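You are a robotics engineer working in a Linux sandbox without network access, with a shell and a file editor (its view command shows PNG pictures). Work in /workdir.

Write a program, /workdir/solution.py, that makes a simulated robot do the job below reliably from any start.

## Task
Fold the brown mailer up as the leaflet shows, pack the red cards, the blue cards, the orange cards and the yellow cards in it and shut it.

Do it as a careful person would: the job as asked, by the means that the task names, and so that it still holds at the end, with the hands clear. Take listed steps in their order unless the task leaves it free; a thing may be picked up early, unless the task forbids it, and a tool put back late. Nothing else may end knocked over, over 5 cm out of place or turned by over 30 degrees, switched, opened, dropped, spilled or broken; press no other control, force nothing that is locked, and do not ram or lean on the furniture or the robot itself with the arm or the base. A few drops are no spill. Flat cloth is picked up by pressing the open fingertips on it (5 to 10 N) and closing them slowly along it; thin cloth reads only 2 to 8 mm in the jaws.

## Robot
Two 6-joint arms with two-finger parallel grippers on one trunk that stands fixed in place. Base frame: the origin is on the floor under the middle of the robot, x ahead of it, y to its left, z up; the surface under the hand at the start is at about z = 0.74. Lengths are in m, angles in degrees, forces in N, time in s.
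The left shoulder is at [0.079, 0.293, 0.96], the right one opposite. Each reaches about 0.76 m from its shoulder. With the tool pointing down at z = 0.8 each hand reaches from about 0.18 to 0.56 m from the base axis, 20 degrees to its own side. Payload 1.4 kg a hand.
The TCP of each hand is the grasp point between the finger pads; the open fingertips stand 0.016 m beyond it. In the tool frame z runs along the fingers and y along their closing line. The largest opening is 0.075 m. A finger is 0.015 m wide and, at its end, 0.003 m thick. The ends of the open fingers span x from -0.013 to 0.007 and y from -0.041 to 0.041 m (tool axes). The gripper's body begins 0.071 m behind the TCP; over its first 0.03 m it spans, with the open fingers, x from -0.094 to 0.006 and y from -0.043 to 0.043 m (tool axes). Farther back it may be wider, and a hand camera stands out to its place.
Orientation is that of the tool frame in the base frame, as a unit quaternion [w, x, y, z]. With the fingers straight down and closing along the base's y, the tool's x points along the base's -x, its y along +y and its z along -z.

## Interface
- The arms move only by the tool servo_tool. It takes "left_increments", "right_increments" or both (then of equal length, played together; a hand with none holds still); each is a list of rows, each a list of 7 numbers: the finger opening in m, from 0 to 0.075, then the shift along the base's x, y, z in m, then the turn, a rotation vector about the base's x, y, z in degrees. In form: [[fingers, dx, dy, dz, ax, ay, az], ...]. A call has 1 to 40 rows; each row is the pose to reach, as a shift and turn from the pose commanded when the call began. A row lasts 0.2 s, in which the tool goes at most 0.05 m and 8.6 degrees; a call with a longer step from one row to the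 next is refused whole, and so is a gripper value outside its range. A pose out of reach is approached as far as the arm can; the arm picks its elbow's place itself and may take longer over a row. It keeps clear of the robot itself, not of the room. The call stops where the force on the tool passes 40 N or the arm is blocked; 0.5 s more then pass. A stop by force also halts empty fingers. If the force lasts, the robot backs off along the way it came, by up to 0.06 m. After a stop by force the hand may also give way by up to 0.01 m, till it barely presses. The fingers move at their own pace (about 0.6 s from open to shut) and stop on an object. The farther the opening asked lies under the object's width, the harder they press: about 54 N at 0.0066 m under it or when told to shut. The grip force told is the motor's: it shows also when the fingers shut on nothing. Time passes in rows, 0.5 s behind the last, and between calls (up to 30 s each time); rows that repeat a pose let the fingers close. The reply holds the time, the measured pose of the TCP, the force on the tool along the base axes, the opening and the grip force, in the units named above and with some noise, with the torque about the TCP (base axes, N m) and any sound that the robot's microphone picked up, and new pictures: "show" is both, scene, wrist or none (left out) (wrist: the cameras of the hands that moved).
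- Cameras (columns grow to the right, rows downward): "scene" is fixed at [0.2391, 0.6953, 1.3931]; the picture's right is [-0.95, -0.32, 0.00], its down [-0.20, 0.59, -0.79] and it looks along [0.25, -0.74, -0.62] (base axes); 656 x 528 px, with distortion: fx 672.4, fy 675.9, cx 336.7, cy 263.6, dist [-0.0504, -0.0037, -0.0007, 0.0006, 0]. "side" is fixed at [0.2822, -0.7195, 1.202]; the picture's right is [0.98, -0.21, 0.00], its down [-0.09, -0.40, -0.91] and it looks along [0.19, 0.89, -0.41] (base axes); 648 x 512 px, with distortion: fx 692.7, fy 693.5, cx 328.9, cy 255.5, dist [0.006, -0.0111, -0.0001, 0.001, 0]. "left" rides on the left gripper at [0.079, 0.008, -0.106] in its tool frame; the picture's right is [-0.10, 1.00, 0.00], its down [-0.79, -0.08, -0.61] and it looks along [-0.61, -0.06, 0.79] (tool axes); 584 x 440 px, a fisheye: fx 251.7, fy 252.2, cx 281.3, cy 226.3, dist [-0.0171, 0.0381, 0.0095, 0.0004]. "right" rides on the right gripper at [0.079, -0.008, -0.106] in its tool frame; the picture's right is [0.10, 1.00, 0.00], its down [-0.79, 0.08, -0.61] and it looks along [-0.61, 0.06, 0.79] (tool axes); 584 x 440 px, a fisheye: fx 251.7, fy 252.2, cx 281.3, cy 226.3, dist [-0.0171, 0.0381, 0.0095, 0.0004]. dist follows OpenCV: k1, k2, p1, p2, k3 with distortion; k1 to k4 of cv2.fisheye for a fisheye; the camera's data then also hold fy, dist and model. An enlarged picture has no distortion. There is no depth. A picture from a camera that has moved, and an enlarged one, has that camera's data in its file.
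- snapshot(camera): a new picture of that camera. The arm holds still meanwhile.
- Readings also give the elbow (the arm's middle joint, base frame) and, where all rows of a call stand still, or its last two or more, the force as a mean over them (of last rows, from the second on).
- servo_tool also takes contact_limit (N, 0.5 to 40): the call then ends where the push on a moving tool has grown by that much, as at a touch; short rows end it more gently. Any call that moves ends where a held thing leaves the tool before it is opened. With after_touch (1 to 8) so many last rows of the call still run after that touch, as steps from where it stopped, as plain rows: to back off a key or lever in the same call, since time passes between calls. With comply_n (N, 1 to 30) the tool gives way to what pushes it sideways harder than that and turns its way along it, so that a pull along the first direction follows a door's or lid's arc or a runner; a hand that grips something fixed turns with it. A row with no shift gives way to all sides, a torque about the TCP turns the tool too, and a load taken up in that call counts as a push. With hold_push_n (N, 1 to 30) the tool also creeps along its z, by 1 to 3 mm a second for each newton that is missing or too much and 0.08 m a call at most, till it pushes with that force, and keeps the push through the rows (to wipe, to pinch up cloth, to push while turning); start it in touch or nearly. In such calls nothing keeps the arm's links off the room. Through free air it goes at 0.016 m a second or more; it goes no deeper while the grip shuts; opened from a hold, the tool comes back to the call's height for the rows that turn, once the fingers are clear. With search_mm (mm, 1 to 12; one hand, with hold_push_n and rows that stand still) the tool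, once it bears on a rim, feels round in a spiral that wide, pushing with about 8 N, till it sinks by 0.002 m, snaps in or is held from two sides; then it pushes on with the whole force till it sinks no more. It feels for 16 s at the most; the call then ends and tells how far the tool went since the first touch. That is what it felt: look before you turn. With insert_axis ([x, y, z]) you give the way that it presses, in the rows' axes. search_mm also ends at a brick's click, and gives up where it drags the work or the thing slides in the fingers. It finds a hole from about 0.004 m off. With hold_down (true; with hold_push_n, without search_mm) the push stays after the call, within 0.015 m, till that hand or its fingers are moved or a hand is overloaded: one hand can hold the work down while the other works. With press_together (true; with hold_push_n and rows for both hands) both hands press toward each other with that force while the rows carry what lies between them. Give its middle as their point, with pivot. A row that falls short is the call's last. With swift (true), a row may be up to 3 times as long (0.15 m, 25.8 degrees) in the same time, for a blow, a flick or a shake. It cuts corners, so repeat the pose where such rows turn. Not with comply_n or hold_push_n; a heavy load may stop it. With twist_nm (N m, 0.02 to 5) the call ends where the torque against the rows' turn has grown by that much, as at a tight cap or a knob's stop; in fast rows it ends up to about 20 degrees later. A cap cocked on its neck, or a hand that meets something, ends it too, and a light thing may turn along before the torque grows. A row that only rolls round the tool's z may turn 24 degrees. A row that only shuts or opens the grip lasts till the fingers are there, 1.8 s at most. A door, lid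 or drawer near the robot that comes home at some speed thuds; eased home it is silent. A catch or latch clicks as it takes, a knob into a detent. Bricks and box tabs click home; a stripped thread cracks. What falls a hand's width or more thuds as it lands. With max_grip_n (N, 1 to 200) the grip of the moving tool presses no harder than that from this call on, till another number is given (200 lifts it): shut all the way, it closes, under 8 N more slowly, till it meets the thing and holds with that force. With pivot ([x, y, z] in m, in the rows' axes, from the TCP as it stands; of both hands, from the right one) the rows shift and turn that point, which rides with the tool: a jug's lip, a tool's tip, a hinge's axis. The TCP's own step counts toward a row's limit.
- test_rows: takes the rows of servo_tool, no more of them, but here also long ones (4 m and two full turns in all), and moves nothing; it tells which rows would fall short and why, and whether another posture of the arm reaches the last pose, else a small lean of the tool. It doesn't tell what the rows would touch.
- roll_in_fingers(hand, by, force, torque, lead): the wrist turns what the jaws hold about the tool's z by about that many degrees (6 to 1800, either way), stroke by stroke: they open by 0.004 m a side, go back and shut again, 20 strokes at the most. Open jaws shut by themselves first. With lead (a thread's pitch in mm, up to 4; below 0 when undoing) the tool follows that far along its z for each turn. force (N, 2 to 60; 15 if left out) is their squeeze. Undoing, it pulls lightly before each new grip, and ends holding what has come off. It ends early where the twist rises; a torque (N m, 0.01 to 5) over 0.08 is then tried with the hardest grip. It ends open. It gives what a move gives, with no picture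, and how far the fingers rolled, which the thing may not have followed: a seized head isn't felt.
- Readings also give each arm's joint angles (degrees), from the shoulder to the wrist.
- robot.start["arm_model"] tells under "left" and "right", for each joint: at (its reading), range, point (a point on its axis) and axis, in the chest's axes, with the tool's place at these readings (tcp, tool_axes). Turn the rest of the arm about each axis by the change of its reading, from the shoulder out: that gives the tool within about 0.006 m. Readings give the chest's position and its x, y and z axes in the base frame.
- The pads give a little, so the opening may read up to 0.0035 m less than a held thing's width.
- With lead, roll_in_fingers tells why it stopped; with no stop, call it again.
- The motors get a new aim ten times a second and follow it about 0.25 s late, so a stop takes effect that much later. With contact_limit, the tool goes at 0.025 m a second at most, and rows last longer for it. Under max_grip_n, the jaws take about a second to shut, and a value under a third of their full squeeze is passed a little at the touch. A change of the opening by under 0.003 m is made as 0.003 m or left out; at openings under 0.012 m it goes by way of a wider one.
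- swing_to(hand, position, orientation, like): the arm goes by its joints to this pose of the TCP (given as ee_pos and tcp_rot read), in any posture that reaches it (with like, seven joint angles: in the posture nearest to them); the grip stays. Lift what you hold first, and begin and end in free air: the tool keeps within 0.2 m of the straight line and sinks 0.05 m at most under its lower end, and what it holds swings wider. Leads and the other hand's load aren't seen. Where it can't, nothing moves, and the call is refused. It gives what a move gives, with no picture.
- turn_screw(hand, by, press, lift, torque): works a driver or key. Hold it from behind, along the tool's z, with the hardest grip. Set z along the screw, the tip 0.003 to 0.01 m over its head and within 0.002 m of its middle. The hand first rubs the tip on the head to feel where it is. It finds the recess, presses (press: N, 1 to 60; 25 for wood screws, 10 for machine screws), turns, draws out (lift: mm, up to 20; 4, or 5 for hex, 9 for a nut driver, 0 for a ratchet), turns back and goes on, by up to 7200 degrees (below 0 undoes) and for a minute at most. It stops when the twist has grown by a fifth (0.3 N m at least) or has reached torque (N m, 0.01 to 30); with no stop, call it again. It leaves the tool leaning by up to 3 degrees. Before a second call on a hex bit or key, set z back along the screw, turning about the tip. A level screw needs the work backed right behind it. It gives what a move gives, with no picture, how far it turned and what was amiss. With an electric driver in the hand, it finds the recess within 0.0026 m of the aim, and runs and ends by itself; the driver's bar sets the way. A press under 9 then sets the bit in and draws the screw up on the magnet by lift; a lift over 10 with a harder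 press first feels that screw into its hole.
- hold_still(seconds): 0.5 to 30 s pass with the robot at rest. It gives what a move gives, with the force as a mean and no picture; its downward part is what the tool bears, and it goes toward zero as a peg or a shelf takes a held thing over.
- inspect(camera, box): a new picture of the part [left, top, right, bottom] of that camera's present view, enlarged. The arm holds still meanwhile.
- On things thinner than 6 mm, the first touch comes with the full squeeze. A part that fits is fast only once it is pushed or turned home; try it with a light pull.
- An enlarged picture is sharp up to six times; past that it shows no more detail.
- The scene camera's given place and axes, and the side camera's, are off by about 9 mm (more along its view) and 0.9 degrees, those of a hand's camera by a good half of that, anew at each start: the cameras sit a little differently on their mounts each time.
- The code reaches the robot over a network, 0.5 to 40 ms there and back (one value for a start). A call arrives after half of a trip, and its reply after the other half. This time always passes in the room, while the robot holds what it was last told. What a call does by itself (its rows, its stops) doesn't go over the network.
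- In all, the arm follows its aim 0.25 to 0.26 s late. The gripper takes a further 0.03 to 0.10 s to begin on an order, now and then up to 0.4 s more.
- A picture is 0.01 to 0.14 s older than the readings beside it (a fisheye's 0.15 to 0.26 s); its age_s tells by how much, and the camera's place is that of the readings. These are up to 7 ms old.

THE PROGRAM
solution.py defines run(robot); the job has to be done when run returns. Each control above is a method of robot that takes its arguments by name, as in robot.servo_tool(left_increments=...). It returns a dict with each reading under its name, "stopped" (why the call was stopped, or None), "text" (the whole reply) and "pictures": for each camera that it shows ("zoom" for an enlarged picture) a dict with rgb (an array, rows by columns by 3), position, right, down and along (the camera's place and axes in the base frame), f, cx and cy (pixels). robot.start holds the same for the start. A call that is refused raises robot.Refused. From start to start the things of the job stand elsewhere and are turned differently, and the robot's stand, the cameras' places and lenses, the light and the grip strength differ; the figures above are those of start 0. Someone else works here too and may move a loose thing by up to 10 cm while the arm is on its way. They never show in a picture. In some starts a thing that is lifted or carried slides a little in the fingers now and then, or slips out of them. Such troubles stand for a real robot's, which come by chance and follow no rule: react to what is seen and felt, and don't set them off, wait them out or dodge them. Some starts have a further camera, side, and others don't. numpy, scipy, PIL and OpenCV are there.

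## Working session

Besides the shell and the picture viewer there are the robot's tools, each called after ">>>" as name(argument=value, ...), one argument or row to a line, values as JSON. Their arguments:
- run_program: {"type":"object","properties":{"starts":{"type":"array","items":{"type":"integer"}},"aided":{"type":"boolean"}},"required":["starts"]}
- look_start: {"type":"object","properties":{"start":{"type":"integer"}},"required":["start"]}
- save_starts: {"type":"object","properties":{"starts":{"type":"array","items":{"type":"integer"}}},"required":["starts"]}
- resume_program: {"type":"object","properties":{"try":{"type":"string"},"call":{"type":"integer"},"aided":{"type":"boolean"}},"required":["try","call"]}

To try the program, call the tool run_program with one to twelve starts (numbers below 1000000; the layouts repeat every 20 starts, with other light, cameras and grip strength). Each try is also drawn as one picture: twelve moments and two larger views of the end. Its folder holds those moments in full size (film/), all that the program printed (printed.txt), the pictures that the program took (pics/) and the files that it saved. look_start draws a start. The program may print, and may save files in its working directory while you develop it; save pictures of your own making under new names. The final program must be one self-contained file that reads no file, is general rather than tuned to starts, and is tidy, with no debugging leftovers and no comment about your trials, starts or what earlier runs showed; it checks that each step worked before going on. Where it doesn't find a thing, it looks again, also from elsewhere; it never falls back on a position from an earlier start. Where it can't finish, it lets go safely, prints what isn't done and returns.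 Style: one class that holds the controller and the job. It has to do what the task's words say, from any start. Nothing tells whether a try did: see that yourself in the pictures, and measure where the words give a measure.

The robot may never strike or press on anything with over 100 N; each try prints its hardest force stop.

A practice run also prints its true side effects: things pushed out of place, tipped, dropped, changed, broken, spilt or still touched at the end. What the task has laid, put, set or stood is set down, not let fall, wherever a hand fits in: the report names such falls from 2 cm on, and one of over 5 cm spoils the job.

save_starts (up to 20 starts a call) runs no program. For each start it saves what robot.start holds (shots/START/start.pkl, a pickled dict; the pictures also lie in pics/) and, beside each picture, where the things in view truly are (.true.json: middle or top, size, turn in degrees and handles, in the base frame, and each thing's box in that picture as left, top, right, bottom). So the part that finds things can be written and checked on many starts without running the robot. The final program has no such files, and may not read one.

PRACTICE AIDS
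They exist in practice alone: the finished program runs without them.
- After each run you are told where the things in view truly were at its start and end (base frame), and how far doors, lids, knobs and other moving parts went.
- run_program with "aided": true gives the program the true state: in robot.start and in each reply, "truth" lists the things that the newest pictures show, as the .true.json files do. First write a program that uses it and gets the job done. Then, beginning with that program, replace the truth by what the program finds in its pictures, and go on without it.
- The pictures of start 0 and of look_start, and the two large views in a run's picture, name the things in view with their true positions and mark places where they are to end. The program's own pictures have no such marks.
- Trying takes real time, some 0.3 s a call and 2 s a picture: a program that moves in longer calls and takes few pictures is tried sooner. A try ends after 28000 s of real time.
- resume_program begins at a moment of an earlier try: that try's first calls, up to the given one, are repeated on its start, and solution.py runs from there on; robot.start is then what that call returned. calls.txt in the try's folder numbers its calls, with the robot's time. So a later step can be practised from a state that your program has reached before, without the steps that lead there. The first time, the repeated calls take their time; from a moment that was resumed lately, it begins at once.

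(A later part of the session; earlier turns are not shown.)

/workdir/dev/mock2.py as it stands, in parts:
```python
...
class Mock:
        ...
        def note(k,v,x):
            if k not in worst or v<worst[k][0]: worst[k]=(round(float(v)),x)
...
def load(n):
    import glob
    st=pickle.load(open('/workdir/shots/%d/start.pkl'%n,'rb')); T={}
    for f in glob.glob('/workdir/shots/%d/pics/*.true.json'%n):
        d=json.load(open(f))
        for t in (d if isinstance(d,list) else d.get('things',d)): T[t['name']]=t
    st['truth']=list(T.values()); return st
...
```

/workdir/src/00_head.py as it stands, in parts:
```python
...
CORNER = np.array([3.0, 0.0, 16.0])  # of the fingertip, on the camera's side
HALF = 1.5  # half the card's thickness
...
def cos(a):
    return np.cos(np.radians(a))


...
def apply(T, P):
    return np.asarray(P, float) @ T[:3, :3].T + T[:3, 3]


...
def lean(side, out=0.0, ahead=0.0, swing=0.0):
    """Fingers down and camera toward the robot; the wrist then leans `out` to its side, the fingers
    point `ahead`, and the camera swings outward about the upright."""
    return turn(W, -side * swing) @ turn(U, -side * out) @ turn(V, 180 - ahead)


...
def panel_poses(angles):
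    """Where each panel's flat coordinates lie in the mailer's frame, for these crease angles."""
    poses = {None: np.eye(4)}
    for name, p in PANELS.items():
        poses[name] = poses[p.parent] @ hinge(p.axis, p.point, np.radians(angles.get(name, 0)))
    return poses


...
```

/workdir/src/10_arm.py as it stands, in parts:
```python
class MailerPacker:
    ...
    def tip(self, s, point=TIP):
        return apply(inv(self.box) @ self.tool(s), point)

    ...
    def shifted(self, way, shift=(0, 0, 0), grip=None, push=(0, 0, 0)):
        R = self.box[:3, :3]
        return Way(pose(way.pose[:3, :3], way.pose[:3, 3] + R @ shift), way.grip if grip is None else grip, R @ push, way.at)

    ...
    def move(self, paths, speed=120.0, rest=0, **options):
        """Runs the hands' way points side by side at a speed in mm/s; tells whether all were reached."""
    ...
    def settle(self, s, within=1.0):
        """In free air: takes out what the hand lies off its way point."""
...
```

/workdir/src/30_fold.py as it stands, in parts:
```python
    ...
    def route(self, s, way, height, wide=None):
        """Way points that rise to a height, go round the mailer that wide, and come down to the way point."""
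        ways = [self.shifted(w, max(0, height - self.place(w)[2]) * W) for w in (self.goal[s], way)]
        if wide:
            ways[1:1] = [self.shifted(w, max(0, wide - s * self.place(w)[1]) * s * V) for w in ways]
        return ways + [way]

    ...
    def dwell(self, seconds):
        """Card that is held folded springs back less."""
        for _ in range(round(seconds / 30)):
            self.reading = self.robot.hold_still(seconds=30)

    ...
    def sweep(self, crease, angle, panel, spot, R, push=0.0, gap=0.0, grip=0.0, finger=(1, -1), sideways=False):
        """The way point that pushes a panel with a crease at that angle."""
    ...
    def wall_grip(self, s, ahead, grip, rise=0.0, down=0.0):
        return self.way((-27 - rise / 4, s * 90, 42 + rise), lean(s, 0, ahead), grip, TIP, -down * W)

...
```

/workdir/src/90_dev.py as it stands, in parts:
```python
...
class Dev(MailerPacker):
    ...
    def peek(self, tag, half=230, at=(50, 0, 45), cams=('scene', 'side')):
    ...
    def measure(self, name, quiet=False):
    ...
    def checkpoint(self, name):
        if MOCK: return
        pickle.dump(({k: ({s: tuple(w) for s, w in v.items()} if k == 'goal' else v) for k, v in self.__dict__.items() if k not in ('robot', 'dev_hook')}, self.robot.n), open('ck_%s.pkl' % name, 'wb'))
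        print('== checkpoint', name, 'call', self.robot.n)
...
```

```bash
cd /workdir; cat src/30_fold.py
```

```text
    # ---- Holding ----

    def place(self, way):
        return apply(inv(self.box) @ way.pose, TIP)

    def route(self, s, way, height, wide=None):
        """Way points that rise to a height, go round the mailer that wide, and come down to the way point."""
        ways = [self.shifted(w, max(0, height - self.place(w)[2]) * W) for w in (self.goal[s], way)]
        if wide:
            ways[1:1] = [self.shifted(w, max(0, wide - s * self.place(w)[1]) * s * V) for w in ways]
        return ways + [way]

    def hold_down(self, s, spot, R, span=0, slant=20, force=20.0):
        way = self.way([*spot, HALF], R, span, CORNER)
        self.move({s: self.route(s, self.shifted(way, 16 * W - slant * U), 75) + [self.shifted(way, 9 * W)]})
        self.move({s: [way, self.shifted(way, push=-force * W)]}, speed=60)

    def lift_off(self, s, slant=12):
        here = self.shifted(self.goal[s])
        self.move({s: [here, here, self.shifted(here, 12 * W)]}, speed=80)
        above = self.shifted(here, 75 * W - slant * U)
        self.move({s: [self.shifted(here, 18 * W - slant * U), above, self.shifted(above, max(0, 130 - s * self.place(here)[1]) * s * V)]})

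    def park(self, *hands, height=85):
        self.move({s: self.route(s, self.way((-10, s * 235, 110), lean(s, 20, 15)), height, 200) for s in hands})

    # ---- Creasing ----

    def pinch_up(self, s, edge, inward, R, length, force, angle=32):
        """Raises a flat panel with one hand: one fingertip presses on the card beyond the crease while
        the other squeezes the panel's edge and rolls it up. Tells whether the edge stayed on the pad."""
        across, axis = V * np.sign(inward @ R[:, 1]), np.cross(W, inward)
        foot = edge + (length + 74) / 2 * inward + HALF * W

        def reach(a):
            return foot - edge - length * ((1 - cos(a)) * inward + sin(a) * W) + HALF * W

        def at(a, grip, push=0.0, more=0):
            d = reach(a)
            roll = np.degrees(np.arctan2(-d[2], d @ inward)) + more
            span = 75 if grip == 75 else np.linalg.norm(d)
            way = self.way(foot, turn(axis, roll) @ R, grip, CORNER + across * span / 2, -push * W)
            return way._replace(at=CORNER + across * span / 5)

        self.move({s: self.route(s, self.shifted(at(0, 75), 10 * W), 0 if self.goal[s].grip == 75 else 75)})
        self.move({s: [at(0, 75), at(0, 75, force)]}, speed=50, rest=1)
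        self.move({s: at(0, 20, force)}, speed=400, rest=7, max_grip_n=0.6 * force)
        first = self.opening(s)
        if first > length:
            self.move({s: [at(a, 20, force, 5) for a in np.linspace(0, angle, 5)[1:]]}, speed=50, rest=1)
        held = first > length and self.opening(s) > length - 6
        self.note('pinch', first, self.opening(s), self.tip(s, CORNER - across * self.opening(s) / 2)[2])
        self.move({s: self.goal[s]._replace(grip=75)}, speed=400, rest=3, max_grip_n=200)
        loose = self.shifted(self.goal[s])
        self.move({s: [loose, self.shifted(loose, 12 * W - 6 * inward), self.shifted(at(0, 75), 40 * W - 8 * inward)]}, speed=80)
        return held

    def pad_arc(self, crease, inward, R, length, angles, push=0.0, bite=13):
        """Way points of a finger pad that folds a panel: first by its edge, then by its face."""
        pad = TIP - V * 20 * np.sign(inward @ R[:, 1])
        slope = np.degrees(np.arcsin(inward @ R[:, 2]))
        ways = []
        for a in angles:
            along, normal = sin(a) * W - cos(a) * inward, -sin(a) * inward - cos(a) * W
            reach = bite * (sin(slope) * inward - cos(slope) * W if a < 90 - slope else -along)
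            place = crease + length * along + HALF * normal + reach
            force = push * np.interp(a, [12, 40], [0, 1])
            ways.append(self.way(place + max(0, 2 - place[2]) * W, R, 40, pad, -force * normal))
        return ways

    def fold_over(self, s, line, inward, length, R, hold, most, push, dwell=0):
        """Gets a pad under a panel's raised edge and folds the panel over while the other hand holds."""
        arc = self.pad_arc(line, inward, R, length, np.linspace(12, most, 15), push)
        self.move({s: self.route(s, self.shifted(arc[0], 25 * W - 18 * inward), 45) + [self.shifted(arc[0], 4 * W - 10 * inward)]}, speed=90)
        self.hold_down(-s, *hold)
        self.move({s: [self.shifted(arc[0], -6 * inward)] + arc}, speed=50, rest=3)
        self.peek('pressed')
        self.dwell(dwell)
        back = self.pad_arc(line, inward, R, length, np.linspace(most, 60, 7))
        self.move({s: back + [self.shifted(back[-1], 48 * W - 8 * inward)]}, speed=80)
        self.lift_off(-s)

    def dwell(self, seconds):
        """Card that is held folded springs back less."""
        for _ in range(round(seconds / 30)):
            self.reading = self.robot.hold_still(seconds=30)

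    def make_room(self, s):
        """Takes the other hand out to its own side."""
        other = self.goal[-s]
        rise, shift = max(0, 85 - self.place(other)[2]) * W, max(0, 190 + s * self.place(other)[1]) * -s * V
        self.move({-s: [self.shifted(other, rise), self.shifted(other, rise + shift)]})

    def lift_panel(self, s, *pinch):
        self.make_room(s)
        for _ in range(5):
            if self.pinch_up(s, *pinch):
                return
            self.locate('slipped')
        raise Setback('a panel could not be lifted off the table')

    def crease_wing(self, s):
        self.lift_panel(s, np.array([200, s * 130, 0]), -s * V, lean(s, 0, 33), 48, 20)
        self.locate('pinched')
        self.fold_over(s, np.array([200, s * 82, 0]), -s * V, 48, lean(s, 20, 33), ((185, -s * 26), lean(-s, 22, 25)), 160, 4.5, 30)
        self.angles['wing', s] = 90
        self.peek('wing')

    def lift_side(self, s):
        self.lift_panel(s, np.array([0, s * 213.2, 0]), -s * V, lean(s, 0, 15), 59, 20, 36)
        self.angles['inner', s] = 9
        self.park(s)

    def crease_front_wall(self, s):
        self.lift_panel(s, np.array([-121.7, s * 40, 0]), U, lean(s, 0, 20, 90), 57.7, 26, 36)
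        self.locate('pinched')
        self.fold_over(s, np.array([-64, s * 22, 0]), U, 57.7, lean(s, -18, 38, 90), ((23, -s * 30), lean(-s, -2, 36, 90), 0, 0, 25), 152, 7, 30)
        self.angles['front'] = 86
        self.peek('front wall')

    def slide(self, target):
        """Draws the blank over the table with a fingertip on each side wall."""
        def spot(s, box, height=0.0, push=(0, 0, 0)):
            R, u = lean(s, 0, 4, 80), np.clip(285 - apply(self.box, s * 135 * V)[0], 10, 50)
            return Way(pose(R, apply(box, (u, s * 135, HALF + height)) - R @ TIP), 0, np.array(push, float))

        press = -12 * W
        self.move({s: self.route(s, spot(s, self.box, 9), 75) for s in HAND})
        self.move({s: [spot(s, self.box), spot(s, self.box, 0, press)] for s in HAND}, speed=40, rest=1)
        drag = {s: press + 6 * unit((spot(s, target).pose - spot(s, self.box).pose)[:3, 3] + 1e-6) for s in HAND}
        self.move({s: [spot(s, blend(self.box, target, t), 0, drag[s]) for t in np.linspace(0, 1, 5)] for s in HAND}, speed=60, rest=1)
        self.move({s: [spot(s, target, 0, press), spot(s, target), spot(s, target, 75)] for s in HAND}, speed=80)
        self.box = target

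    def sweep(self, crease, angle, panel, spot, R, push=0.0, gap=0.0, grip=0.0, finger=(1, -1), sideways=False):
        """The way point that pushes a panel with a crease at that angle."""
        shape = {**self.angles, crease: angle}
        way = self.against(shape, panel, spot, R, grip, finger, gap)
        normal, z = panel_poses(shape)[panel][:3, 2], R[:, 2]
        if sideways:
            normal = normal + 0.7 * max(0, -z @ normal) / z[1] * V
        return self.shifted(way, push=push * normal)

    def above_table(self, way, height=1.5):
        low = apply(inv(self.box) @ way.pose, finger_points(way.grip))[:, 2].min()
        return way._replace(pose=self.shifted(way, max(0, height - HALF - low) * W).pose)

    def crease_flap(self, s, most=110, dwell=30):
        self.lift_panel(s, np.array([298, s * 40, 0]), -U, lean(s, 0, 38, 90), 51.4, 24, 36)
        self.angles['flap'] = 14
        self.locate('pinched')
        self.stroke_flap(s, most, dwell)

    def stroke_flap(self, s, most=176, dwell=60):
        def at(a, push=0.0, gap=0.0):
            spot = np.interp(a, [60, 150], [284, 281]), s * np.interp(a, [15, 50, 150], [65, 58, 52])
            R, grip = lean(s, np.interp(a, [60, 130], [56, 45]), 18), np.interp(a, [100, 140], [40, 0])
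            return self.above_table(self.sweep('flap', a, 'flap', spot, R, push, gap, grip, (s,), True))

        first = self.angles['flap']
        start = at(first, gap=1)
        self.move({s: self.route(s, self.shifted(start, 22 * s * V + 5 * W), 75, 130)})
        self.hold_down(-s, (160, s * 15), lean(-s, 28, 28), force=24)
        self.move({s: [start] + [at(a, np.interp(a - first, [0, 25], [0, 6.5])) for a in np.linspace(first, most, 16)]}, speed=50, rest=3)
        self.peek('pressed', at=(200, 0, 20))
        self.dwell(dwell)
        back = [at(a) for a in np.linspace(most, 45, 7)]
        self.move({s: back + [self.shifted(back[-1], 50 * s * V + 50 * W)]}, speed=80)
        self.angles['flap'] = 62
        self.lift_off(-s)
        self.peek('flap', at=(200, 0, 20))

    def crease_back_wall(self, s, station, most=144):
        """Takes the lid by a wing and carries it over the base, nearly level: that folds the back wall
        forward and the lid back, out of the hands' way. Then draws the blank to the station."""
        def at(a, pitch, grip=0.0, force=0.0, height=19.5):
            lid = panel_poses({'back': a, 'lid': pitch - a})['lid']
            way = self.way(apply(lid, (148, s * 82, height)), lid[:3, :3] @ lean(s), grip, np.zeros(3), force * (cos(a) * W - sin(a) * U))
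            return way._replace(at=apply(inv(way.pose) @ self.box @ lid, (105, s * (82 - 35 * sin(a)), 0)))

        R = lean(-s, 12, 34, 90)
        self.move({s: self.route(s, at(0, 0, 40, height=78), 62) + [at(0, 0, 40)]})
        self.hold_down(-s, (-22, -s * 21), R, slant=0, force=26)
        self.move({s: at(0, 0)}, speed=60, rest=4)
        self.note('wing grip', self.opening(s))
        arc = np.linspace(0, most, 10)[1:]
        force = np.interp(arc, [30, 70], [9.5, 7.3])
        self.move({s: [at(a, a / 12, 0, f) for a, f in zip(arc, force)],
                   -s: [self.shifted(self.goal[-s], push=0.85 * f * sin(a) * U - 26 * W) for a, f in zip(arc, force)]}, speed=60, rest=2)
        self.peek('z')
        self.dwell(30)
        self.move({s: [at(a, 12) for a in np.linspace(most, 92, 5)], -s: self.shifted(self.goal[-s], push=-18 * W)}, speed=60, rest=2)
        self.lift_off(-s, slant=0)
        self.make_room(s)
        self.angles.update(back=88, lid=-75)
        self.peek('back')
        self.box = station
        self.move({s: at(92, 12)}, speed=70, rest=2)
        self.move({s: at(92, 12, 30)}, speed=100, rest=2)
        self.move({s: at(92, 12, 30, height=75)})
        self.peek('back wall')

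    def crease_ear(self, s, end, most=138, dwell=30):
        """Folds an ear in past the right angle; `end` is 1 at the back and -1 at the front."""
        name = ('back ear' if end > 0 else 'front ear', s)

        def at(a, push=0.0, gap=0.0):
            R = lean(s, 52, 32) if end > 0 else lean(s, np.interp(a, [100, 140], [-12, 0]), 38, 90)
            return self.sweep(name, a, name, (end * 87, s * 135), R, push, gap)

        first = self.angles.get(name, 0)
        start = at(first, gap=12)
        self.move({s: self.route(s, self.shifted(start, 30 * s * V + 25 * W), 85, 175) + [start]})
        self.move({s: [at(a, np.interp(a - first, [0, 30], [0, 1.8])) for a in np.linspace(first, most, 12)]}, speed=50, rest=3)
        self.peek('pressed')
        self.dwell(dwell)
        back = [at(a) for a in np.linspace(most, 65, 6)]
        self.move({s: back + [self.shifted(back[-1], 45 * s * V + 25 * W)]}, speed=80)
        self.angles[name] = 82
        self.peek('ear')

    def hold_base(self, s):
        self.hold_down(s, (-14, s * 34), lean(s, 0, 28, 84), slant=0, force=18)

    def hold_ear(self, s):
        """Takes a back ear and presses it onto the base, which sets the back wall upright."""
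        ear, first = ('back ear', s), self.angles['back']

        def at(a, grip=0.0, down=0.0):
            place = apply(panel_poses({**self.angles, 'back': a})[ear], (92, s * 130, 0))
            return self.way(place, turn(V, 90 - a) @ lean(s, 0, 32, 90 - self.angles[ear]), grip, TIP, -down * W)

        self.move({s: self.route(s, self.shifted(at(first, 36), 42 * W), 90)})
        self.settle(s)
        self.move({s: at(first, 36)}, speed=80)
        self.move({s: at(first)}, speed=60, rest=3)
        self.move({s: [at(a, 0, 5) for a in np.linspace(first, 90, 4)] + [at(90, 0, 16)]}, speed=50)
        self.angles['back'] = 90
        self.note('ear grip', self.opening(s))

    def roll_side(self, s):
        """The near hand raises a side wall against the ears and bends its inner half over them. The
        other hand pinches it flat, and the near hand presses the tabs into their slots."""
        inner = ('inner', s)

        def behind(outer, top, inward=0.0, down=0.0, gap=0.0):
            shape = {('outer', s): outer, ('top', s): top, inner: self.angles[inner] + min(outer, 5)}
            spot = np.interp(outer, [30, 90], [0, 30]), s * np.interp(outer, [0, 30, 70], [208, 196, 175])
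            R = lean(s, np.interp(outer, [20, 80], [44, 59]), np.interp(outer, [20, 80], [24, 8]))
            way = self.above_table(self.against(shape, inner, spot, R, np.interp(outer, [60, 90], [0, 48]), (-s,), gap))
            return self.shifted(way, push=-s * inward * V - down * W)

        def on_top(down):
            return self.way((32, s * 78, 56), lean(s, 61, 9), 42, TIP - s * V * 21, -down * W)._replace(at=TIP - s * V * 21 - 12 * W)

        def astride(v, w, down=0.0, gap=0.0):
            grip = 94.8 - v + gap
            return self.way((-16, s * v, w), lean(s, 0, 34), grip, TIP - s * V * grip / 2, -down * W)

        def show(tag):
            self.note(self.tip(s, TIP - s * V * self.opening(s) / 2), self.load(s), self.tip(-s, TIP - s * V * self.opening(-s) / 2), self.opening(-s), self.heard)
            self.peek(tag, half=130, at=(0, s * 60, 50))

        self.move({s: self.route(s, self.shifted(behind(0, 0, gap=2), 22 * s * V + 6 * W), 85, 200)})
        rise = [behind(a, min(a, 6), min(a / 8, 2.3) * sin(a), -min(a / 8, 2.3) * cos(a)) for a in np.linspace(0, 90, 10)]
        self.move({s: [behind(0, 0, gap=2)] + rise}, speed=50)
        self.move({s: [behind(90, *stage) for stage in ((15, 6, 3), (30, 4.5, 6.5), (50, 2, 8.5), (70, 0.8, 9))] + [on_top(9)]}, speed=40, rest=1)
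        show('over')
        self.checkpoint('over')
        loose = self.shifted(self.goal[-s])
        free = loose._replace(grip=30) if self.place(loose)[2] > 10 else loose
        rise = (85 - self.place(loose)[2]) * W
        self.move({-s: [loose, loose, free, free, self.shifted(free, 15 * W), self.shifted(free, rise), astride(20, 85, gap=-30), astride(62, 76, gap=10)]}, speed=80)
        show('above')
        self.settle(-s)
        self.move({-s: [astride(62, 50, 1, 8), astride(63, 38, 5, 3), astride(65, 24, 4, 1), astride(68, 9, 3, 1)],
                   s: [on_top(9), on_top(9), on_top(4), on_top(1)]}, speed=40)
        show('down')
        self.move({-s: [astride(76, 8, 1), astride(85.8, 8)._replace(grip=0)]}, speed=30, rest=4)
        show('pinched')
        self.move({-s: self.goal[-s]}, rest=2, max_grip_n=4)
        for force in (12, 18, 22, 25, 28):
            self.move({s: on_top(force)}, speed=40, rest=3)
            show('press %d' % force)
            if self.heard:
                break
        else:
            self.move({-s: self.goal[-s]._replace(grip=12)}, rest=4)
            show('eased')
        self.release_side(s)

    def release_side(self, s):
        free = self.shifted(self.goal[-s], grip=30 if self.heard else 60)
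        self.move({-s: free, s: self.shifted(self.goal[s], push=-6 * W)}, speed=100, rest=3, max_grip_n=200)
        self.move({-s: [self.shifted(free, 70 * W - 16 * U), self.shifted(free, 75 * W - 16 * U - 120 * s * V)]}, speed=80)
        loose = self.shifted(self.goal[s])
        self.move({s: [loose, loose, self.shifted(loose, 9 * W + 8 * s * V), self.shifted(loose, 25 * W + 70 * s * V)]}, speed=80)
        self.angles.update({('outer', s): 90, ('top', s): 90, ('inner', s): 90})
        latched, self.heard = self.heard, []
        self.park(LEFT, RIGHT)
        self.peek('side')
        if not latched and not MOCK:
            raise Setback('no click')

    def wall_grip(self, s, ahead, grip, rise=0.0, down=0.0):
        return self.way((-27 - rise / 4, s * 90, 42 + rise), lean(s, 0, ahead), grip, TIP, -down * W)

    def carry_box(self, s, station):
        self.move({s: self.route(s, self.wall_grip(s, 25, 30, 35), 85) + [self.wall_grip(s, 25, 30)]})
        self.move({s: self.wall_grip(s, 25, 0)}, speed=80, rest=3)
        self.box = station
        self.move({s: self.wall_grip(s, 25, 0)}, speed=60, rest=2)
        self.move({s: self.wall_grip(s, 25, 30)}, speed=80, rest=2)

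    def raise_lid(self, s, most=28):
        """One hand holds a side wall while the other swings the lid up and past upright."""
        def at(a, push=0.0, gap=0.0):
            spot = np.interp(a, [-30, 10], [208, 225]), s * np.interp(a, [-20, 30], [62, 40])
            return self.sweep('lid', a, 'lid', spot, lean(s, np.interp(a, [0, 30], [58, 50]), 12), push, gap)

        first = self.angles['lid']
        start, free, held = at(first, gap=8), self.wall_grip(-s, 52, 30), self.wall_grip(-s, 52, 0)
        self.move({-s: free, s: self.route(s, self.shifted(start, 50 * s * V), 85, 170) + [start]})
        self.move({-s: [held, held, self.shifted(held, push=-8 * W)]}, speed=80, rest=2)
        self.move({s: [at(a, np.interp(a - first, [0, 20], [0, 2.3])) for a in np.linspace(first, most, 14)]}, speed=60, rest=1)
        self.peek('raised', half=150, at=(0, 0, 80))
        self.dwell(30)
        self.move({s: [at(most), at(-8), self.shifted(at(-8), 90 * s * V)]}, speed=80)
        self.move({-s: [held, free, free, self.shifted(free, 26 * W - 24 * U), self.shifted(free, 34 * W - 24 * U - 90 * s * V)]}, speed=80)
        self.angles['lid'] = 8

    def shut_lid(self, s, grip=26):
        """Takes the lid's front crease between two fingertips and presses it down along its arc."""
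        def at(a, along=0.0, inward=0.0):
            ridge = apply(panel_poses({**self.angles, 'lid': a})['lid'], (247.6, 0, -HALF))
            b = np.clip(a, 0, 89)
            behind = grip / (1 + max(0, cos(b + 14) / sin(b + 14)) * cos(b) / max(sin(b), 1e-3))
            depth = behind * cos(b) / sin(b) if b > 14 else (grip - behind) * sin(b + 14) / cos(b + 14)
            push = along * (-cos(a) * U - sin(a) * W) + inward * (sin(a) * U - cos(a) * W)
            return self.way(ridge + (behind - grip / 2) * U - depth * W, lean(s, 0, 22, 90), grip, TIP, push)

        first = self.angles['lid']
        self.move({s: self.route(s, self.shifted(at(first), 25 * W + 9 * U), 190)})
        self.move({s: [self.shifted(at(first), 9 * U), at(first, 0, 4.5)]}, speed=50, rest=1)
        self.note(self.tip(s), self.load(s))
        self.peek('on ridge', half=150, at=(0, 0, 80))
        for part in ((first, 20, 30), (40, 50), (58, 64), (70, 76), (82, 90)):
            self.move({s: [at(a, 2, np.interp(a, [20, 45, 80], [4.5, 2.2, 0.5])) for a in part]}, speed=40, rest=1)
            self.note(self.tip(s), self.load(s), self.heard)
            self.peek('closing', half=150, at=(0, 0, 80))
        self.checkpoint('closing')
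        for f in (6, 12):
            self.move({s: at(91, f)}, speed=40, rest=3)
            self.note(self.tip(s), self.load(s), self.heard)
            self.peek('pressed', half=150, at=(0, 0, 80))
        self.move({s: [at(91), self.shifted(at(91), 80 * W + 20 * U), self.shifted(at(91), 90 * W + 20 * U + 190 * s * V)]}, speed=60)
        self.angles['lid'] = 90
        self.peek('shut', half=150, at=(0, 0, 80))
        self.dwell(30)
        self.peek('later', half=150, at=(0, 0, 80))

    # ---- The job ----

    def crease_lid(self, y):
        self.slide(pose(np.eye(3), [275, y, 741.5]))
        self.locate()
        self.crease_flap(LEFT)
        for s in (RIGHT, LEFT):
            self.locate()
            self.crease_wing(s)
        self.locate()

    def crease_walls(self, y):
        self.crease_back_wall(LEFT, pose(np.eye(3), [395, y, 741.5]))
        self.locate()
        self.crease_front_wall(RIGHT)
        for s in (RIGHT, LEFT):
            self.locate()
            self.lift_side(s)

    def crease_ears(self):
        for s in (LEFT, RIGHT):
            self.locate()
            self.hold_base(-s)
            self.crease_ear(s, -1)
            self.crease_ear(s, 1)
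            self.lift_off(-s, slant=0)
            self.park(LEFT, RIGHT)

    def build_side(self, s, first):
        self.locate()
        if first:
            self.hold_ear(-s)
            self.peek('ear held')
        else:
            self.hold_base(-s)
        self.roll_side(s)
```

```bash
cd /workdir; cat src/90_dev.py; cat b.sh; cat src/cfg.json; cat dev/mock2.py
```

```text
import pickle, json, time, os
np.set_printoptions(precision=1, suppress=True, linewidth=170)
MOCK = False
CFG = json.load(open('/workdir/src/cfg.json'))
NAMES = {'front wall': 'front', 'back wall': 'back', 'lid': 'lid', 'tuck flap': 'flap', 'lid flap': 'flap', 'flap': 'flap'}
for _s in HAND:
    for _a, _b in (('back ear', 'back ear'), ('front ear', 'front ear'), ('outer wall', 'outer'), ('wall top', 'top'), ('inner wall', 'inner'), ('lid wing', 'wing')):
        NAMES[HAND[_s] + ' ' + _a] = (_b, _s)
def short(n): return n if isinstance(n, str) else ''.join(w[0] for w in n[0].split()) + 'LR'[n[1] < 0]
class Proxy:
    def __init__(s, robot): s._r = robot; s.n = 0; s.start = robot.start; s.Refused = robot.Refused
    def __getattr__(s, name):
        f = getattr(s._r, name)
        def g(**kw):
            s.n += 1; r = f(**kw)
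            odd = [l for l in r['text'].split('\n') if name == 'servo_tool' and not l.startswith(('t:', 'left_', 'right_', 'chest', 'left joints allow', 'right joints allow', 'stops so far'))]
            if odd: print('NOTE', s.n, [o[:230] for o in odd])
            if name == 'hold_still' and hasattr(s, 'job'): s.job.reading = r
            return r
        return g
class Dev(MailerPacker):
    def dev_hook(self, *a): pass
    def note(self, *a): print(*[np.round(x, 1) if isinstance(x, (float, np.ndarray)) else x for x in a])
    def zoom(self, cam, half=190, at=(30, 0, 45)):
        p = self.first['pictures'][cam]
        C = pose(np.stack([p['right'], p['down'], p['along']], 1), 1000 * np.array(p['position']))
        P = apply(inv(C) @ self.box, at); u = P[:2] / P[2] * p['f'] + [p['cx'], p['cy']]; r = half * p['f'] / P[2]; h, w = p['rgb'].shape[:2]
        out = self.robot.inspect(camera=cam, box=[int(max(0, u[0] - r)), int(max(0, u[1] - r * .8)), int(min(w, u[0] + r)), int(min(h, u[1] + r * .8))])
        if not MOCK: cv2.imwrite('z%d.jpg' % self.robot.n, out['pictures']['zoom']['rgb'][..., ::-1])
        return out
    def peek(self, tag, half=230, at=(50, 0, 45), cams=('scene', 'side')):
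        if MOCK: return
        A, seen = {}, {}
        for cam in cams:
            if cam not in self.first['pictures']: continue
            for t in self.zoom(cam, half, at).get('truth') or []:
                seen[t['name']] = t
                if 'now' in t: A[NAMES.get(t['name'][13:], t['name'])] = t['now']
        self.fresh = A; self.true_angles = {**getattr(self, 'true_angles', {}), **A}; self.seen = {**getattr(self, 'seen', {}), **seen}
        m = seen.get('brown mailer'); where = ''
        if m:
            self.true_box = self.box_of(seen); D = inv(self.box) @ self.true_box @ self.gauge
            where = 'off %s %.1f tilt %s' % (D[:3, 3], np.degrees(rotvec(D[:3, :3])[2]), m['tilt'])
        print('#%d t%.0f %s:' % (self.robot.n, self.reading['t'], tag), ' '.join('%s %.0f' % (short(k), v) for k, v in sorted(A.items(), key=lambda kv: short(kv[0])) if abs(v) > 0.7), where)
    def measure(self, name, quiet=False):
        if MOCK: return self.angles.get(name, 45)
        c = apply(panel_poses({**self.true_angles, **self.angles})[name], [*PANELS[name].outline.mean(0), 0])
        for cam in ('side', 'scene'):
            if cam not in self.first['pictures']: continue
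            A = {NAMES.get(t['name'][13:], t['name']): t['now'] for t in self.zoom(cam, 70, c).get('truth') or [] if 'now' in t}
            self.true_angles.update(A)
            if name in A:
                if not quiet: print('   ', short(name), A[name], end=' ')
                return A[name]
        print('    (%s unseen)' % short(name), end=' '); self.true_angles[name] = self.angles.get(name, 0)
        return self.true_angles[name]
    def box_of(self, seen):
        m = seen['brown mailer']; P, Q = [[0, 0]], [m['centre'][:2]]
        for n, t in seen.items():
            k = NAMES.get(n[13:])
            if k and 'pivot' in t:
                pn = PANELS[k]; T = panel_poses(self.true_angles)[pn.parent]
                if pn.parent == 'base' or (pn.parent in ('back', ) and abs(self.true_angles.get('back', 0)) < 1 and k == 'lid') or k[0] == 'top': P.append(apply(T, pn.point)[:2]); Q.append(t['pivot'][:2])
        P, Q = np.array(P, float), 1000 * np.array(Q); yaw = np.radians(m['yaw'] + 90)
        if len(P) > 2:
            p, q = P - P.mean(0), Q - Q.mean(0); y2 = np.arctan2((p[:, 0] * q[:, 1] - p[:, 1] * q[:, 0]).sum(), (p * q).sum()); yaw += np.clip(y2 - yaw, -0.009, 0.009)
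        R = rot(yaw * W); return pose(R, [*(Q.mean(0) - R[:2, :2] @ P.mean(0)), 741.5])
    def locate(self, tag='locate'):
        if MOCK: return
        self.peek(tag)
        for k in ('front', 'back'):
            if k not in self.fresh and self.angles.get(k, 0) > 5: self.measure(k)
        self.box = self.true_box @ self.gauge; self.angles = dict(self.true_angles)
    def checkpoint(self, name):
        if MOCK: return
        pickle.dump(({k: ({s: tuple(w) for s, w in v.items()} if k == 'goal' else v) for k, v in self.__dict__.items() if k not in ('robot', 'dev_hook')}, self.robot.n), open('ck_%s.pkl' % name, 'wb'))
        print('== checkpoint', name, 'call', self.robot.n)
def run(robot):
    robot = Proxy(robot)
    if CFG.get('resume'):
        job = Dev.__new__(Dev); d, robot.n = pickle.load(open('/workdir/runs/%s/ck_%s.pkl' % tuple(CFG['resume']), 'rb')); job.__dict__.update(d); job.robot = robot; job.reading = robot.start; job.goal = {s: Way(*w) for s, w in job.goal.items()}
        if not hasattr(job, 'drive'): job.drive = {s: (job.joints(s), 0) for s in HAND}
    else:
        job = Dev(robot); job.first = robot.start; job.true_angles = {}
        if CFG.get('cal'):
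            K = pickle.load(open('/workdir/dev/cal.pkl', 'rb'))[CFG['cal']]
            job.trim = {s: K[HAND[s]][:12] for s in HAND}; job.box = K['M'].copy(); job.box[:3, 3] *= 1000
            job.goal = {s: job.goal[s]._replace(pose=job.tool(s)) for s in HAND}
            job.gauge = inv(job.box_of({t['name']: t for t in robot.start['truth']})) @ job.box
        else:
            job.box = job.box_of({t['name']: t for t in robot.start['truth']}); job.gauge = np.eye(4)
    env = dict(globals(), j=job); robot.job = job
    for i, step in enumerate(CFG['steps']):
        if step.startswith('@'): job.checkpoint(step[1:])
        else: exec(step, env)
#!/bin/bash
# usage: b.sh 'json cfg'
cd /workdir/src && echo "$1" > cfg.json && cat [0-8]*.py 90_dev.py > ../solution.py && python3 -m py_compile ../solution.py
{"resume":["069_start14","ears"],"before":["exec(open(\"/workdir/tmp/ears.txt\").read())"],"steps":["j.build_side(RIGHT,1)","@side1","j.build_side(LEFT,0)","j.locate()","@side2"]}
"""usage: mock2.py start[,start..] [-v] ; dry-runs solution.py (dev build) without physics"""
import sys,io,contextlib,os,pickle,json
G={'__name__':'sol'}; exec(compile(open('/workdir/solution.py').read(),'solution.py','exec'),G); globals().update({k:v for k,v in G.items() if k!='__name__'})
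G['DRIVE_GIVE'][:]=0; G['MOCK']=True
SP=np.array([(0,.09,0,-.118,.018),(0,.04,0,-.125,.007),(0,-.044,0,-.105,.028),(0,-.044,0,-.135,.028),(0,-.003,.038,-.085,.01),(0,-.003,-.038,-.085,.01),(0,-.078,.035,-.088,.01),(0,-.078,-.035,-.088,.01),(0,-.088,0,-.066,.01),(0,-.002,.02,-.06,.009),(0,-.002,-.02,-.06,.009),(0,-.003,0,.008,.007),(0,-.01,0,-.02,.013),(0,-.03,0,-.05,.02),(0,-.085,0,-.11,.013),
 (1,0,0,-.03,.028),(2,.04,0,-.07,.028),(2,.07,0,-.07,.03),(2,.04,0,-.03,.028),(2,0,0,0,.036),(3,0,0,-.06,.03),(3,0,0,-.12,.03),(3,0,0,-.18,.03)])*[1,1000,1000,1000,1000]
def frame(z,x):
    z=unit(z); x=np.asarray(x,float); x=unit(x-z*(x@z)); return np.stack([x,np.cross(z,x),z],1)
def spheres(k,s,q,g=0):
    T,P,Ax=k.chain(s,q)
    if s<0: Ax=Ax*np.array([1,1,1,1,-1,-1])[:,None]
    F=[T,pose(frame(-Ax[5],-Ax[4]),P[5]),pose(frame(np.cross(Ax[4],Ax[3]),Ax[4]),P[3]),pose(frame(P[3]-P[2],Ax[3]),P[3])]
    return np.array([apply(F[int(p[0])],p[1:4]+np.array([0,(np.sign(p[2]) if i in (9,10) else 0)*g/2,0])) for i,p in enumerate(SP)])
def d_body(c):
    dx=c[:,0]-157; dz=np.maximum(790-c[:,2],c[:,2]-852); d=np.hypot(np.maximum(dx,0),np.maximum(dz,0))+np.minimum(np.maximum(dx,dz),0)-SP[:,4]; return d.min(),int(d.argmin())
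def d_arms(a,b):
    d=np.linalg.norm(a[:,None]-b,axis=-1)-SP[:,4,None]-SP[:,4]; return d.min(),tuple(map(int,np.unravel_index(d.argmin(),d.shape)))
def d_table(c):
    d=c[:,2]-SP[:,4]-740; d[11:13]=1000; return d.min(),int(d.argmin())
import functools
@functools.lru_cache(200)
def hand_points(g):
    """points with radii, tool frame"""
    F=finger_points(g).reshape(4,-1,7,3)[:,::3].reshape(-1,3)
    B=np.array([(x,y,z) for x in np.linspace(-94,6,9) for y in np.linspace(-41,41,8) for z in (-64,-74,-84) if abs(y)>40 or x in(-94,6) or z==-64])
    R=np.array([(x,k*(g/2+23),-60) for x in np.linspace(-92,3,8) for k in (1,-1)])
    P=np.vstack([F,B,R]); P=np.c_[P,np.zeros(len(P))]
    return np.vstack([P,SP[[0,2,3,14],1:],[(x,0,-124,6) for x in range(0,90,10)],[(-44,0,z,30) for z in (-160,-185)]])
def poly_dist(outline,Q):
    a=outline; d=np.roll(outline,-1,0)-a; t=np.clip(((Q[:,None,:2]-a)*d).sum(-1)/((d*d).sum(-1)+1e-9),0,1)
    e=np.linalg.norm(Q[:,None,:2]-a-t[...,None]*d,axis=-1).min(1); e[inside(outline,Q)]=0
    return np.hypot(e,Q[:,2])-1.5
def clearance(T,g,angles,skip=(),tipfree=0):
    H=hand_points(round(g)); H=H[H[:,2]<16-tipfree+.01]; P=apply(T,H[:,:3]); best=(99,None)
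    for n,X in panel_poses(angles).items():
        if n is None or n in skip or abs(X[2,2]-1)<1e-3 and abs(X[2,3])<1: continue
        Q=apply(inv(X),P); near=np.abs(Q[:,2])-H[:,3]<best[0]
        if not near.any(): continue
        d=poly_dist(PANELS[n].outline,Q[near])-H[near,3]; i=d.argmin()
        if d[i]<best[0]: best=(d[i],(n,tuple(H[near][i,:3].round().astype(int).tolist())))
    return best
def d_panels(job,T,g): return clearance(inv(job.box)@T,g,job.angles)
class Mock:
    class Refused(Exception): pass
    def __init__(m,start,tag=''):
        m.start=start; m.k=MailerPacker(m); m.q={s:m.k.joints(s) for s in HAND}; m.T={s:m.k.read_pose(s) for s in HAND}; m.g={s:start[HAND[s]+'_grip_width'] for s in HAND}; m.t=0; m.n=0; m.tag=tag; m.bad=[]; m.held={}
    def reply(m):
        r=dict(stopped=None,text='t: 0',t=round(m.t,1),pictures=dict(m.start['pictures'],zoom=m.start['pictures']['scene']),truth=[])
        for s,h in HAND.items():
            T=m.T[s] if s not in m.held else m.held[s]; q=Rotation.from_matrix(T[:3,:3]).as_quat(); r[h+'_ee_pos']=(T[:3,3]/1000).tolist(); r[h+'_tcp_rot']=[q[3],*q[:3]]; r[h+'_wrist_force']=[0,0,0]; r[h+'_grip_width']=.066 if abs(m.g[s]-.02)<1e-6 else m.g[s]; r[h+'_finger_force']=0
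            r[h+'_joint angles']=list(np.insert(np.degrees(m.q[s]),2,0))
        return r
    def servo_tool(m,**kw):
        m.n+=1; R={s:kw[h+'_increments'] for s,h in HAND.items() if h+'_increments' in kw}; T0=dict(m.T); worst={}
        def note(k,v,x):
            if k not in worst or v<worst[k][0]: worst[k]=(round(float(v)),x)
        f=sys._getframe()
        while f and f.f_code.co_name!='move': f=f.f_back
        job,speed=(f.f_locals['self'],f.f_locals['speed']) if f else (None,0)
        pushing={s:any(np.abs(w.push).max()>0 for w in f.f_locals['paths'][s]) for s in R} if f else {}
        for s in R:
            m.held.pop(s,None)
            if f and np.abs(job.goal[s].push).max()>0: m.held[s]=job.goal[s].pose
        N=len(next(iter(R.values())))
        for i in range(N):
            m.t+=0.2
            for s,rows in R.items():
                r=rows[i]; m.g[s]=r[0]; m.T[s]=pose(rot(np.radians(r[4:]))@T0[s][:3,:3],T0[s][:3,3]+1000*np.array(r[1:4])); m.q[s],ok=m.k.solve(s,m.T[s],m.q[s]); lim=m.k.arm[s]['range']; mg=np.degrees(np.minimum(m.q[s]-lim[:,0],lim[:,1]-m.q[s]))
                mg[2]-=13
                if not ok or mg.min()<5: note('ik '+HAND[s],mg.min() if ok else -99,('%d/%d'%(i,N),'j%d'%(mg.argmin()+1)))
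            c={s:spheres(m.k,s,m.q[s],1000*m.g[s]) for s in HAND}
            for s in R:
                for n,f in (('body',d_body),('table',d_table)):
                    d,j=f(c[s])
                    if d<(28 if n=='body' else -999 if pushing.get(s) else 5): note(n+' '+HAND[s],d,('%d/%d'%(i,N),j))
            for s in R:
                if speed>=100 and not pushing[s]:
                    d,j=d_panels(job,m.T[s],1000*m.g[s])
                    if d<4: note('card '+HAND[s],d,('%d/%d'%(i,N),j))
            d,j=d_arms(c[1],c[-1])
            for s,Th in m.held.items():
                if s not in R:
                    d2,j2=d_arms(spheres(m.k,s,m.k.solve(s,Th,m.q[s])[0],1000*m.g[s]),c[-s])
                    if d2<d: d,j=d2,j2+('held',)
            if d<22: note('arms',d,('%d/%d'%(i,N),j))
        m.t+=0.5
        if worst:
            f=sys._getframe(); where=[]
            while f:
                if f.f_code.co_filename=='solution.py' and f.f_code.co_name not in('g','play','move','run'): where.append('%s:%d'%(f.f_code.co_name,f.f_lineno))
                f=f.f_back
            m.bad.append(worst); print('!!',m.tag,'call',m.n,where[::-1],worst,file=sys.stderr)
        return m.reply()
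    def other(m,**kw): m.n+=1; return m.reply()
    snapshot=inspect=hold_still=test_rows=other
def load(n):
    import glob
    st=pickle.load(open('/workdir/shots/%d/start.pkl'%n,'rb')); T={}
    for f in glob.glob('/workdir/shots/%d/pics/*.true.json'%n):
        d=json.load(open(f))
        for t in (d if isinstance(d,list) else d.get('things',d)): T[t['name']]=t
    st['truth']=list(T.values()); return st
if __name__=='__main__':
    os.chdir('/workdir/tmp'); G['CFG'].pop('resume',None); G['CFG'].pop('cal',None); G['CFG']['steps']=G['CFG'].get('before',[])+G['CFG']['steps']
    for n in (range(20) if sys.argv[1]=='all' else map(int,sys.argv[1].split(','))):
        m=Mock(load(n),n)
        with contextlib.redirect_stdout(io.StringIO()) as o: G['run'](m)
        if '-v' in sys.argv: print(o.getvalue())
    print('dry run done: %d calls %.0f s'%(m.n,m.t))
```

```bash
cd /workdir; ls runs/070_start14 | head -50; ls runs | tail -5; tail -20 runs/070_start14/printed.txt; cat tmp/pk.py; ls tmp | head -150
```

```text
calls.txt
ck_over.pkl
ck_side1.pkl
ck_side2.pkl
film
film.png
pics
printed.txt
solution.py
z206.jpg
z207.jpg
z208.jpg
z209.jpg
z210.jpg
z211.jpg
z219.jpg
z220.jpg
z224.jpg
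z225.jpg
z227.jpg
z228.jpg
z232.jpg
z233.jpg
z235.jpg
z236.jpg
z239.jpg
z240.jpg
z242.jpg
z243.jpg
z245.jpg
z246.jpg
z251.jpg
z252.jpg
z253.jpg
z254.jpg
z255.jpg
z256.jpg
z257.jpg
z258.jpg
z264.jpg
z265.jpg
z267.jpg
z268.jpg
z271.jpg
z272.jpg
z274.jpg
z275.jpg
z278.jpg
z279.jpg
z281.jpg
066_start14
067_start14
068_start14
069_start14
070_start14
[32.8 80.2 52.8] [-0.  -0.8 -0.5] [-17.1  69.6  12.4] 27.9 []
#272 t681 down: back 88 beL 90 feL 90 front 88 iL 65 iR 97 lid -72 oL 89 tL 96 wL 89 off [4.6 0.9 0. ] 2.1 tilt 0
[32.2 79.4 54.3] [ 0.1 -0.6 -0.9] [-15.2  88.8  13.3] 8.6 []
#275 t683 pinched: back 88 beL 90 feL 90 front 88 iL 108 iR 97 lid -72 oL 90 tL 72 wL 89 off [4.5 0.3 0. ] 0.6 tilt 1
[31.2 80.7 48.7] [  0.3  -0.5 -11.4] [-15.2  88.8  13.2] 8.6 []
#279 t686 press 12: back 88 beL 90 feL 90 front 88 iL 108 iR 97 lid -72 oL 90 tL 72 wL 89 off [4.5 0.3 0. ] 0.6 tilt 1
[30.5 80.5 47. ] [  0.5  -0.2 -17.4] [-15.2  88.9  13.2] 8.6 []
#282 t688 press 18: back 88 beL 90 feL 90 front 88 iL 108 iR 97 lid -72 oL 90 tL 72 wL 89 off [4.5 0.3 0. ] 0.6 tilt 1
[27.5 80.  44.9] [  0.8   0.2 -21.3] [-15.2  88.9  13.2] 8.6 []
#285 t689 press 22: back 88 beL 90 feL 90 front 88 iL 108 iR 97 lid -72 oL 90 tL 72 wL 89 off [3.6 0.3 0. ] 0.3 tilt 0
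[27.2 80.1 43.7] [  0.9   0.4 -24.3] [-15.3  89.   13. ] 8.6 []
#288 t691 press 25: back 88 beL 90 feL 90 front 88 iL 108 iR 97 lid -72 oL 90 tL 72 wL 89 off [3.6 0.3 0. ] 0.3 tilt 0
[27.1 80.7 43.3] [  1.    0.  -27.7] [-15.3  89.   13. ] 8.6 []
#291 t692 press 28: back 88 beL 90 feL 90 front 88 iL 108 iR 97 lid -72 oL 90 tL 73 wL 89 off [3.6 0.5 0. ] 0.3 tilt 1
NOTE 292 ['heard: click, click']
[27.1 81.2 40.9] [  0.9   0.2 -27.1] [-15.2  87.9  10.9] 11.7 ['heard: click, click']
#294 t694 eased: back 88 beL 90 feL 90 front 88 iL 85 iR 97 lid -72 oL 90 tL 95 wL 89 off [3.6 0.6 0. ] 0.3 tilt 1
#300 t705 side: beL 90 feL 90 feR 90 iL 85 iR 97 oL 90 oR 90 tL 95 tR 82 off [7.6 3.1 0. ] 2.7 tilt 0
#302 t705 locate: beL 90 feL 90 feR 90 iL 85 iR 97 oL 90 oR 90 tL 95 tR 82 off [7.6 3.1 0. ] 2.7 tilt 0
    (front unseen)     (back unseen) == checkpoint side2 call 306
"""pk.py run cols scale call... : montage of the zooms taken at these call numbers"""
import sys,glob; sys.path.insert(0,'/workdir/tmp'); from mont import mont
run=glob.glob('/workdir/runs/%s*'%sys.argv[1])[0]
C=list(map(int,sys.argv[4:])); mont([run+'/z%d.jpg'%c for c in C],int(sys.argv[2]),'/workdir/tmp/m1.png',float(sys.argv[3]),C)
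a1.pkl
before.txt
built.txt
c1.py
c10.py
c11.py
c2.py
c3.py
c4.py
c5.py
c6.py
c7.py
c8.py
c9.py
ck_A.pkl
ck_B.pkl
ck_above.pkl
ck_astride.pkl
ck_back.pkl
ck_corner.pkl
ck_earheld.pkl
ck_ears.pkl
ck_flap.pkl
ck_flat.pkl
ck_front.pkl
ck_home.pkl
ck_inner.pkl
ck_lid.pkl
ck_over.pkl
ck_pressed.pkl
ck_right.pkl
ck_rolled.pkl
ck_slid.pkl
ck_up.pkl
ck_wings.pkl
col2.pkl
ears.txt
env.py
f1.py
f2.py
fing.pkl
fr.pkl
geo.py
id.pkl
k1.py
k2.py
lay.png
lay.py
lf.py
log.pkl
m1.png
m2.png
mont.py
old_back.txt
pk.py
r1.png
r2.png
rect.py
```

View /workdir/start0/pics/000_scene.png

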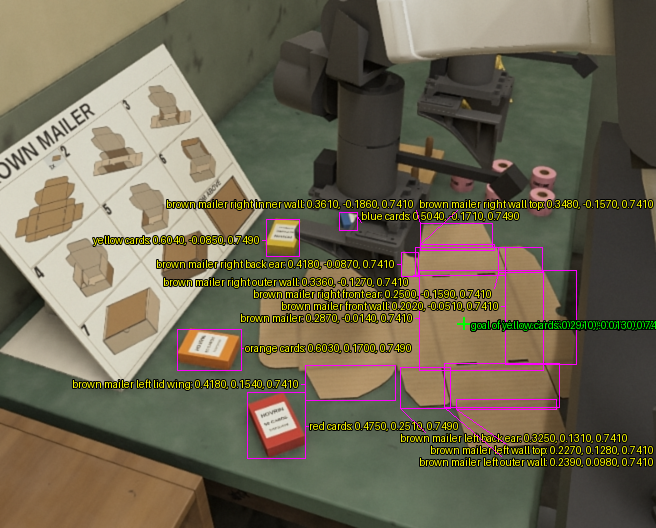

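```bash
cd /workdir; python3 - <<'E'
s=open('src/30_fold.py').read()
a=s.index("    def raise_lid(self"); b=s.index("    # ---- The job ----")
new='''    def lid_push(self, s, a, push=0.0, gap=0.0):
        spot = np.interp(a, [-30, 10], [208, 225]), s * np.interp(a, [-20, 30], [62, 30])
        return self.sweep('lid', a, 'lid', spot, lean(s, np.interp(a, [0, 30, 70], [58, 50, 35]), 12), push, gap)

    def raise_lid(self, s, most=28):
        """One hand holds a side wall while the other swings the lid up and past upright."""
        first = self.angles['lid']
        start, free, held = self.lid_push(s, first, gap=8), self.wall_grip(-s, 52, 30), self.wall_grip(-s, 52, 0)
        self.move({-s: free, s: self.route(s, self.shifted(start, 50 * s * V), 85, 170) + [start]})
        self.move({-s: [held, held, self.shifted(held, push=-8 * W)]}, speed=80, rest=2)
        self.move({s: [self.lid_push(s, a, np.interp(a - first, [0, 20], [0, 2.3])) for a in np.linspace(first, most, 14)]}, speed=60, rest=1)
        self.peek('raised', half=150, at=(0, 0, 80))
        self.move({s: [self.lid_push(s, most), self.lid_push(s, -10)]}, speed=80)
        self.move({-s: [held, free, free, self.shifted(free, 26 * W - 24 * U), self.shifted(free, 34 * W - 24 * U - 60 * s * V)]}, speed=80)
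        self.angles['lid'] = 3

    def hold_wall(self, s, force=20):
        way = self.way((5, s * 91, 59.8), lean(s, 32, 10), 0, CORNER + s * 2.5 * V)
        self.move({s: [self.shifted(way, 20 * W + 50 * s * V), self.shifted(way, 7 * W)]}, speed=80, rest=1)
        self.settle(s)
        self.move({s: [way, self.shifted(way, push=-force * W)]}, speed=40, rest=1)

    def bend_lid(self, s, most=76):
        self.move({s: [self.lid_push(s, a, np.interp(a, [0, 20], [0, 2.3])) for a in np.linspace(0, most, 8)]}, speed=60, rest=1)
        self.peek('bent', half=150, at=(0, 0, 80))
        self.dwell(30)
        back = [self.lid_push(s, a) for a in np.linspace(most, 22, 5)]
        self.move({s: back + [self.shifted(back[-1], 50 * W + 60 * s * V)]}, speed=80)
        self.angles['lid'] = 0.654 * most - 8

    def ridge_grip(self, s, lid, flap, grip, out, pressing=True):
        """The way point with one fingertip on the lid and the other on the flap, astride their crease."""
        poses = panel_poses({**self.angles, 'lid': lid, 'flap': flap})
        (along, _, up), (down, _, front) = -poses['lid'][:3, :3].T, poses['flap'][:3, :3].T * [[1], [1], [-1]]
        R = lean(s, out, 28, 90)
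        span = grip * R[:, 1] * np.sign(R[0, 1])
        behind, below = np.linalg.lstsq(np.c_[along, -down], span + HALF * (front - up), rcond=None)[0]
        on_flap = min(220, 4.5 * max(0, flap - self.angles['flap'])) / below
        on_lid = (min(234, 6 * max(0, lid - self.angles['lid'])) - on_flap * (below + 124.3 * cos(flap))) / (124.3 - behind)
        place = apply(poses['lid'], (246.6, 0, 0)) + behind * along + HALF * up - span / 2
        return self.way(place, R, grip, CORNER, -pressing * (on_flap * front + on_lid * up))

    def shut_lid(self, s, flap=112):
        def show(tag):
            self.note(self.tip(s, CORNER), self.place(self.goal[s]), self.load(s), self.heard)
            self.peek(tag, half=130, at=(0, 0, 80))

        lid, rest = self.angles['lid'], self.angles['flap']
        start = self.ridge_grip(s, lid, rest, 48, 5)
        self.move({s: self.route(s, self.shifted(start, 25 * W), 175)})
        self.move({s: [start, self.ridge_grip(s, 50, (rest + flap) / 2, 45, -5), self.ridge_grip(s, 55, flap, 42, -12)]}, speed=40, rest=2)
        show('bent in')
        self.move({s: [self.ridge_grip(s, a, flap, 42, -15) for a in (62, 67, 72)]}, speed=40, rest=2)
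        show('entered')
        self.checkpoint('entered')

        def on_lid(a, force, grip=66, out=8):
            R = lean(s, out, 28, 90)
            lid = panel_poses({**self.angles, 'lid': a})['lid']
            return self.way(apply(lid, (206, 0, -HALF)), R, grip, CORNER + V * np.sign(R[0, 1]) * grip / 2, force * lid[:3, 2])

        self.move({s: on_lid(72, 3, out=0)}, speed=40, rest=2)
        show('let go')
        for force in (5, 9, 14):
            self.move({s: on_lid(90, force)}, speed=40, rest=3)
            show('press %d' % force)
        self.dwell(30)
        up = self.shifted(on_lid(90, 0), 80 * W + 20 * U)
        self.move({s: [on_lid(90, 0), up, self.shifted(up, 190 * s * V)]}, speed=60)
        self.angles['lid'] = 90
        self.peek('shut', half=150, at=(0, 0, 80))
        self.dwell(30)
        self.peek('later', half=150, at=(0, 0, 80))

'''
open('src/30_fold.py','w').write(s[:a]+new+s[b:])
E
cat tmp/built.txt; echo
./b.sh '{"resume":["070_start14","side2"],"before":["exec(open(\"/workdir/tmp/built.txt\").read())","j.angles[\"flap\"]=85"],"steps":["j.carry_box(LEFT,pose(turn(W,-22),[395,10,741.5]))","j.raise_lid(RIGHT)","j.locate()","j.hold_wall(LEFT)","j.locate()","j.bend_lid(RIGHT)","j.locate()","@bent","j.shut_lid(RIGHT)"]}'; python3 dev/mock2.py 14
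```

```text
exec(open("/workdir/tmp/before.txt").read()); j.angles.update({(e,s):90 for e in ("back ear","front ear","outer","top","inner") for s in HAND}); j.angles.update(back=88,front=88,lid=-75)

dry run done: 25 calls 61 s!! 14 call 6 ['raise_lid:652'] {'card left': (1, ('19/20', ('front', (4, -27, -23)))), 'card right': (4, ('19/20', ('lid', (4, 12, -23))))}
```

```bash
cd /workdir; python3 - <<'E'
s=open('src/90_dev.py').read()
s=s.replace("""        for k in ('front', 'back'):
            if k not in self.fresh and self.angles.get(k, 0) > 5: self.measure(k)""","""        for k in ('front', 'back', 'lid', 'flap'):
            if k not in self.fresh and abs(self.angles.get(k, 0)) > 2: self.measure(k)""")
open('src/90_dev.py','w').write(s)
E
./b.sh "$(cat src/cfg.json)"
```

```text
(no output)
```

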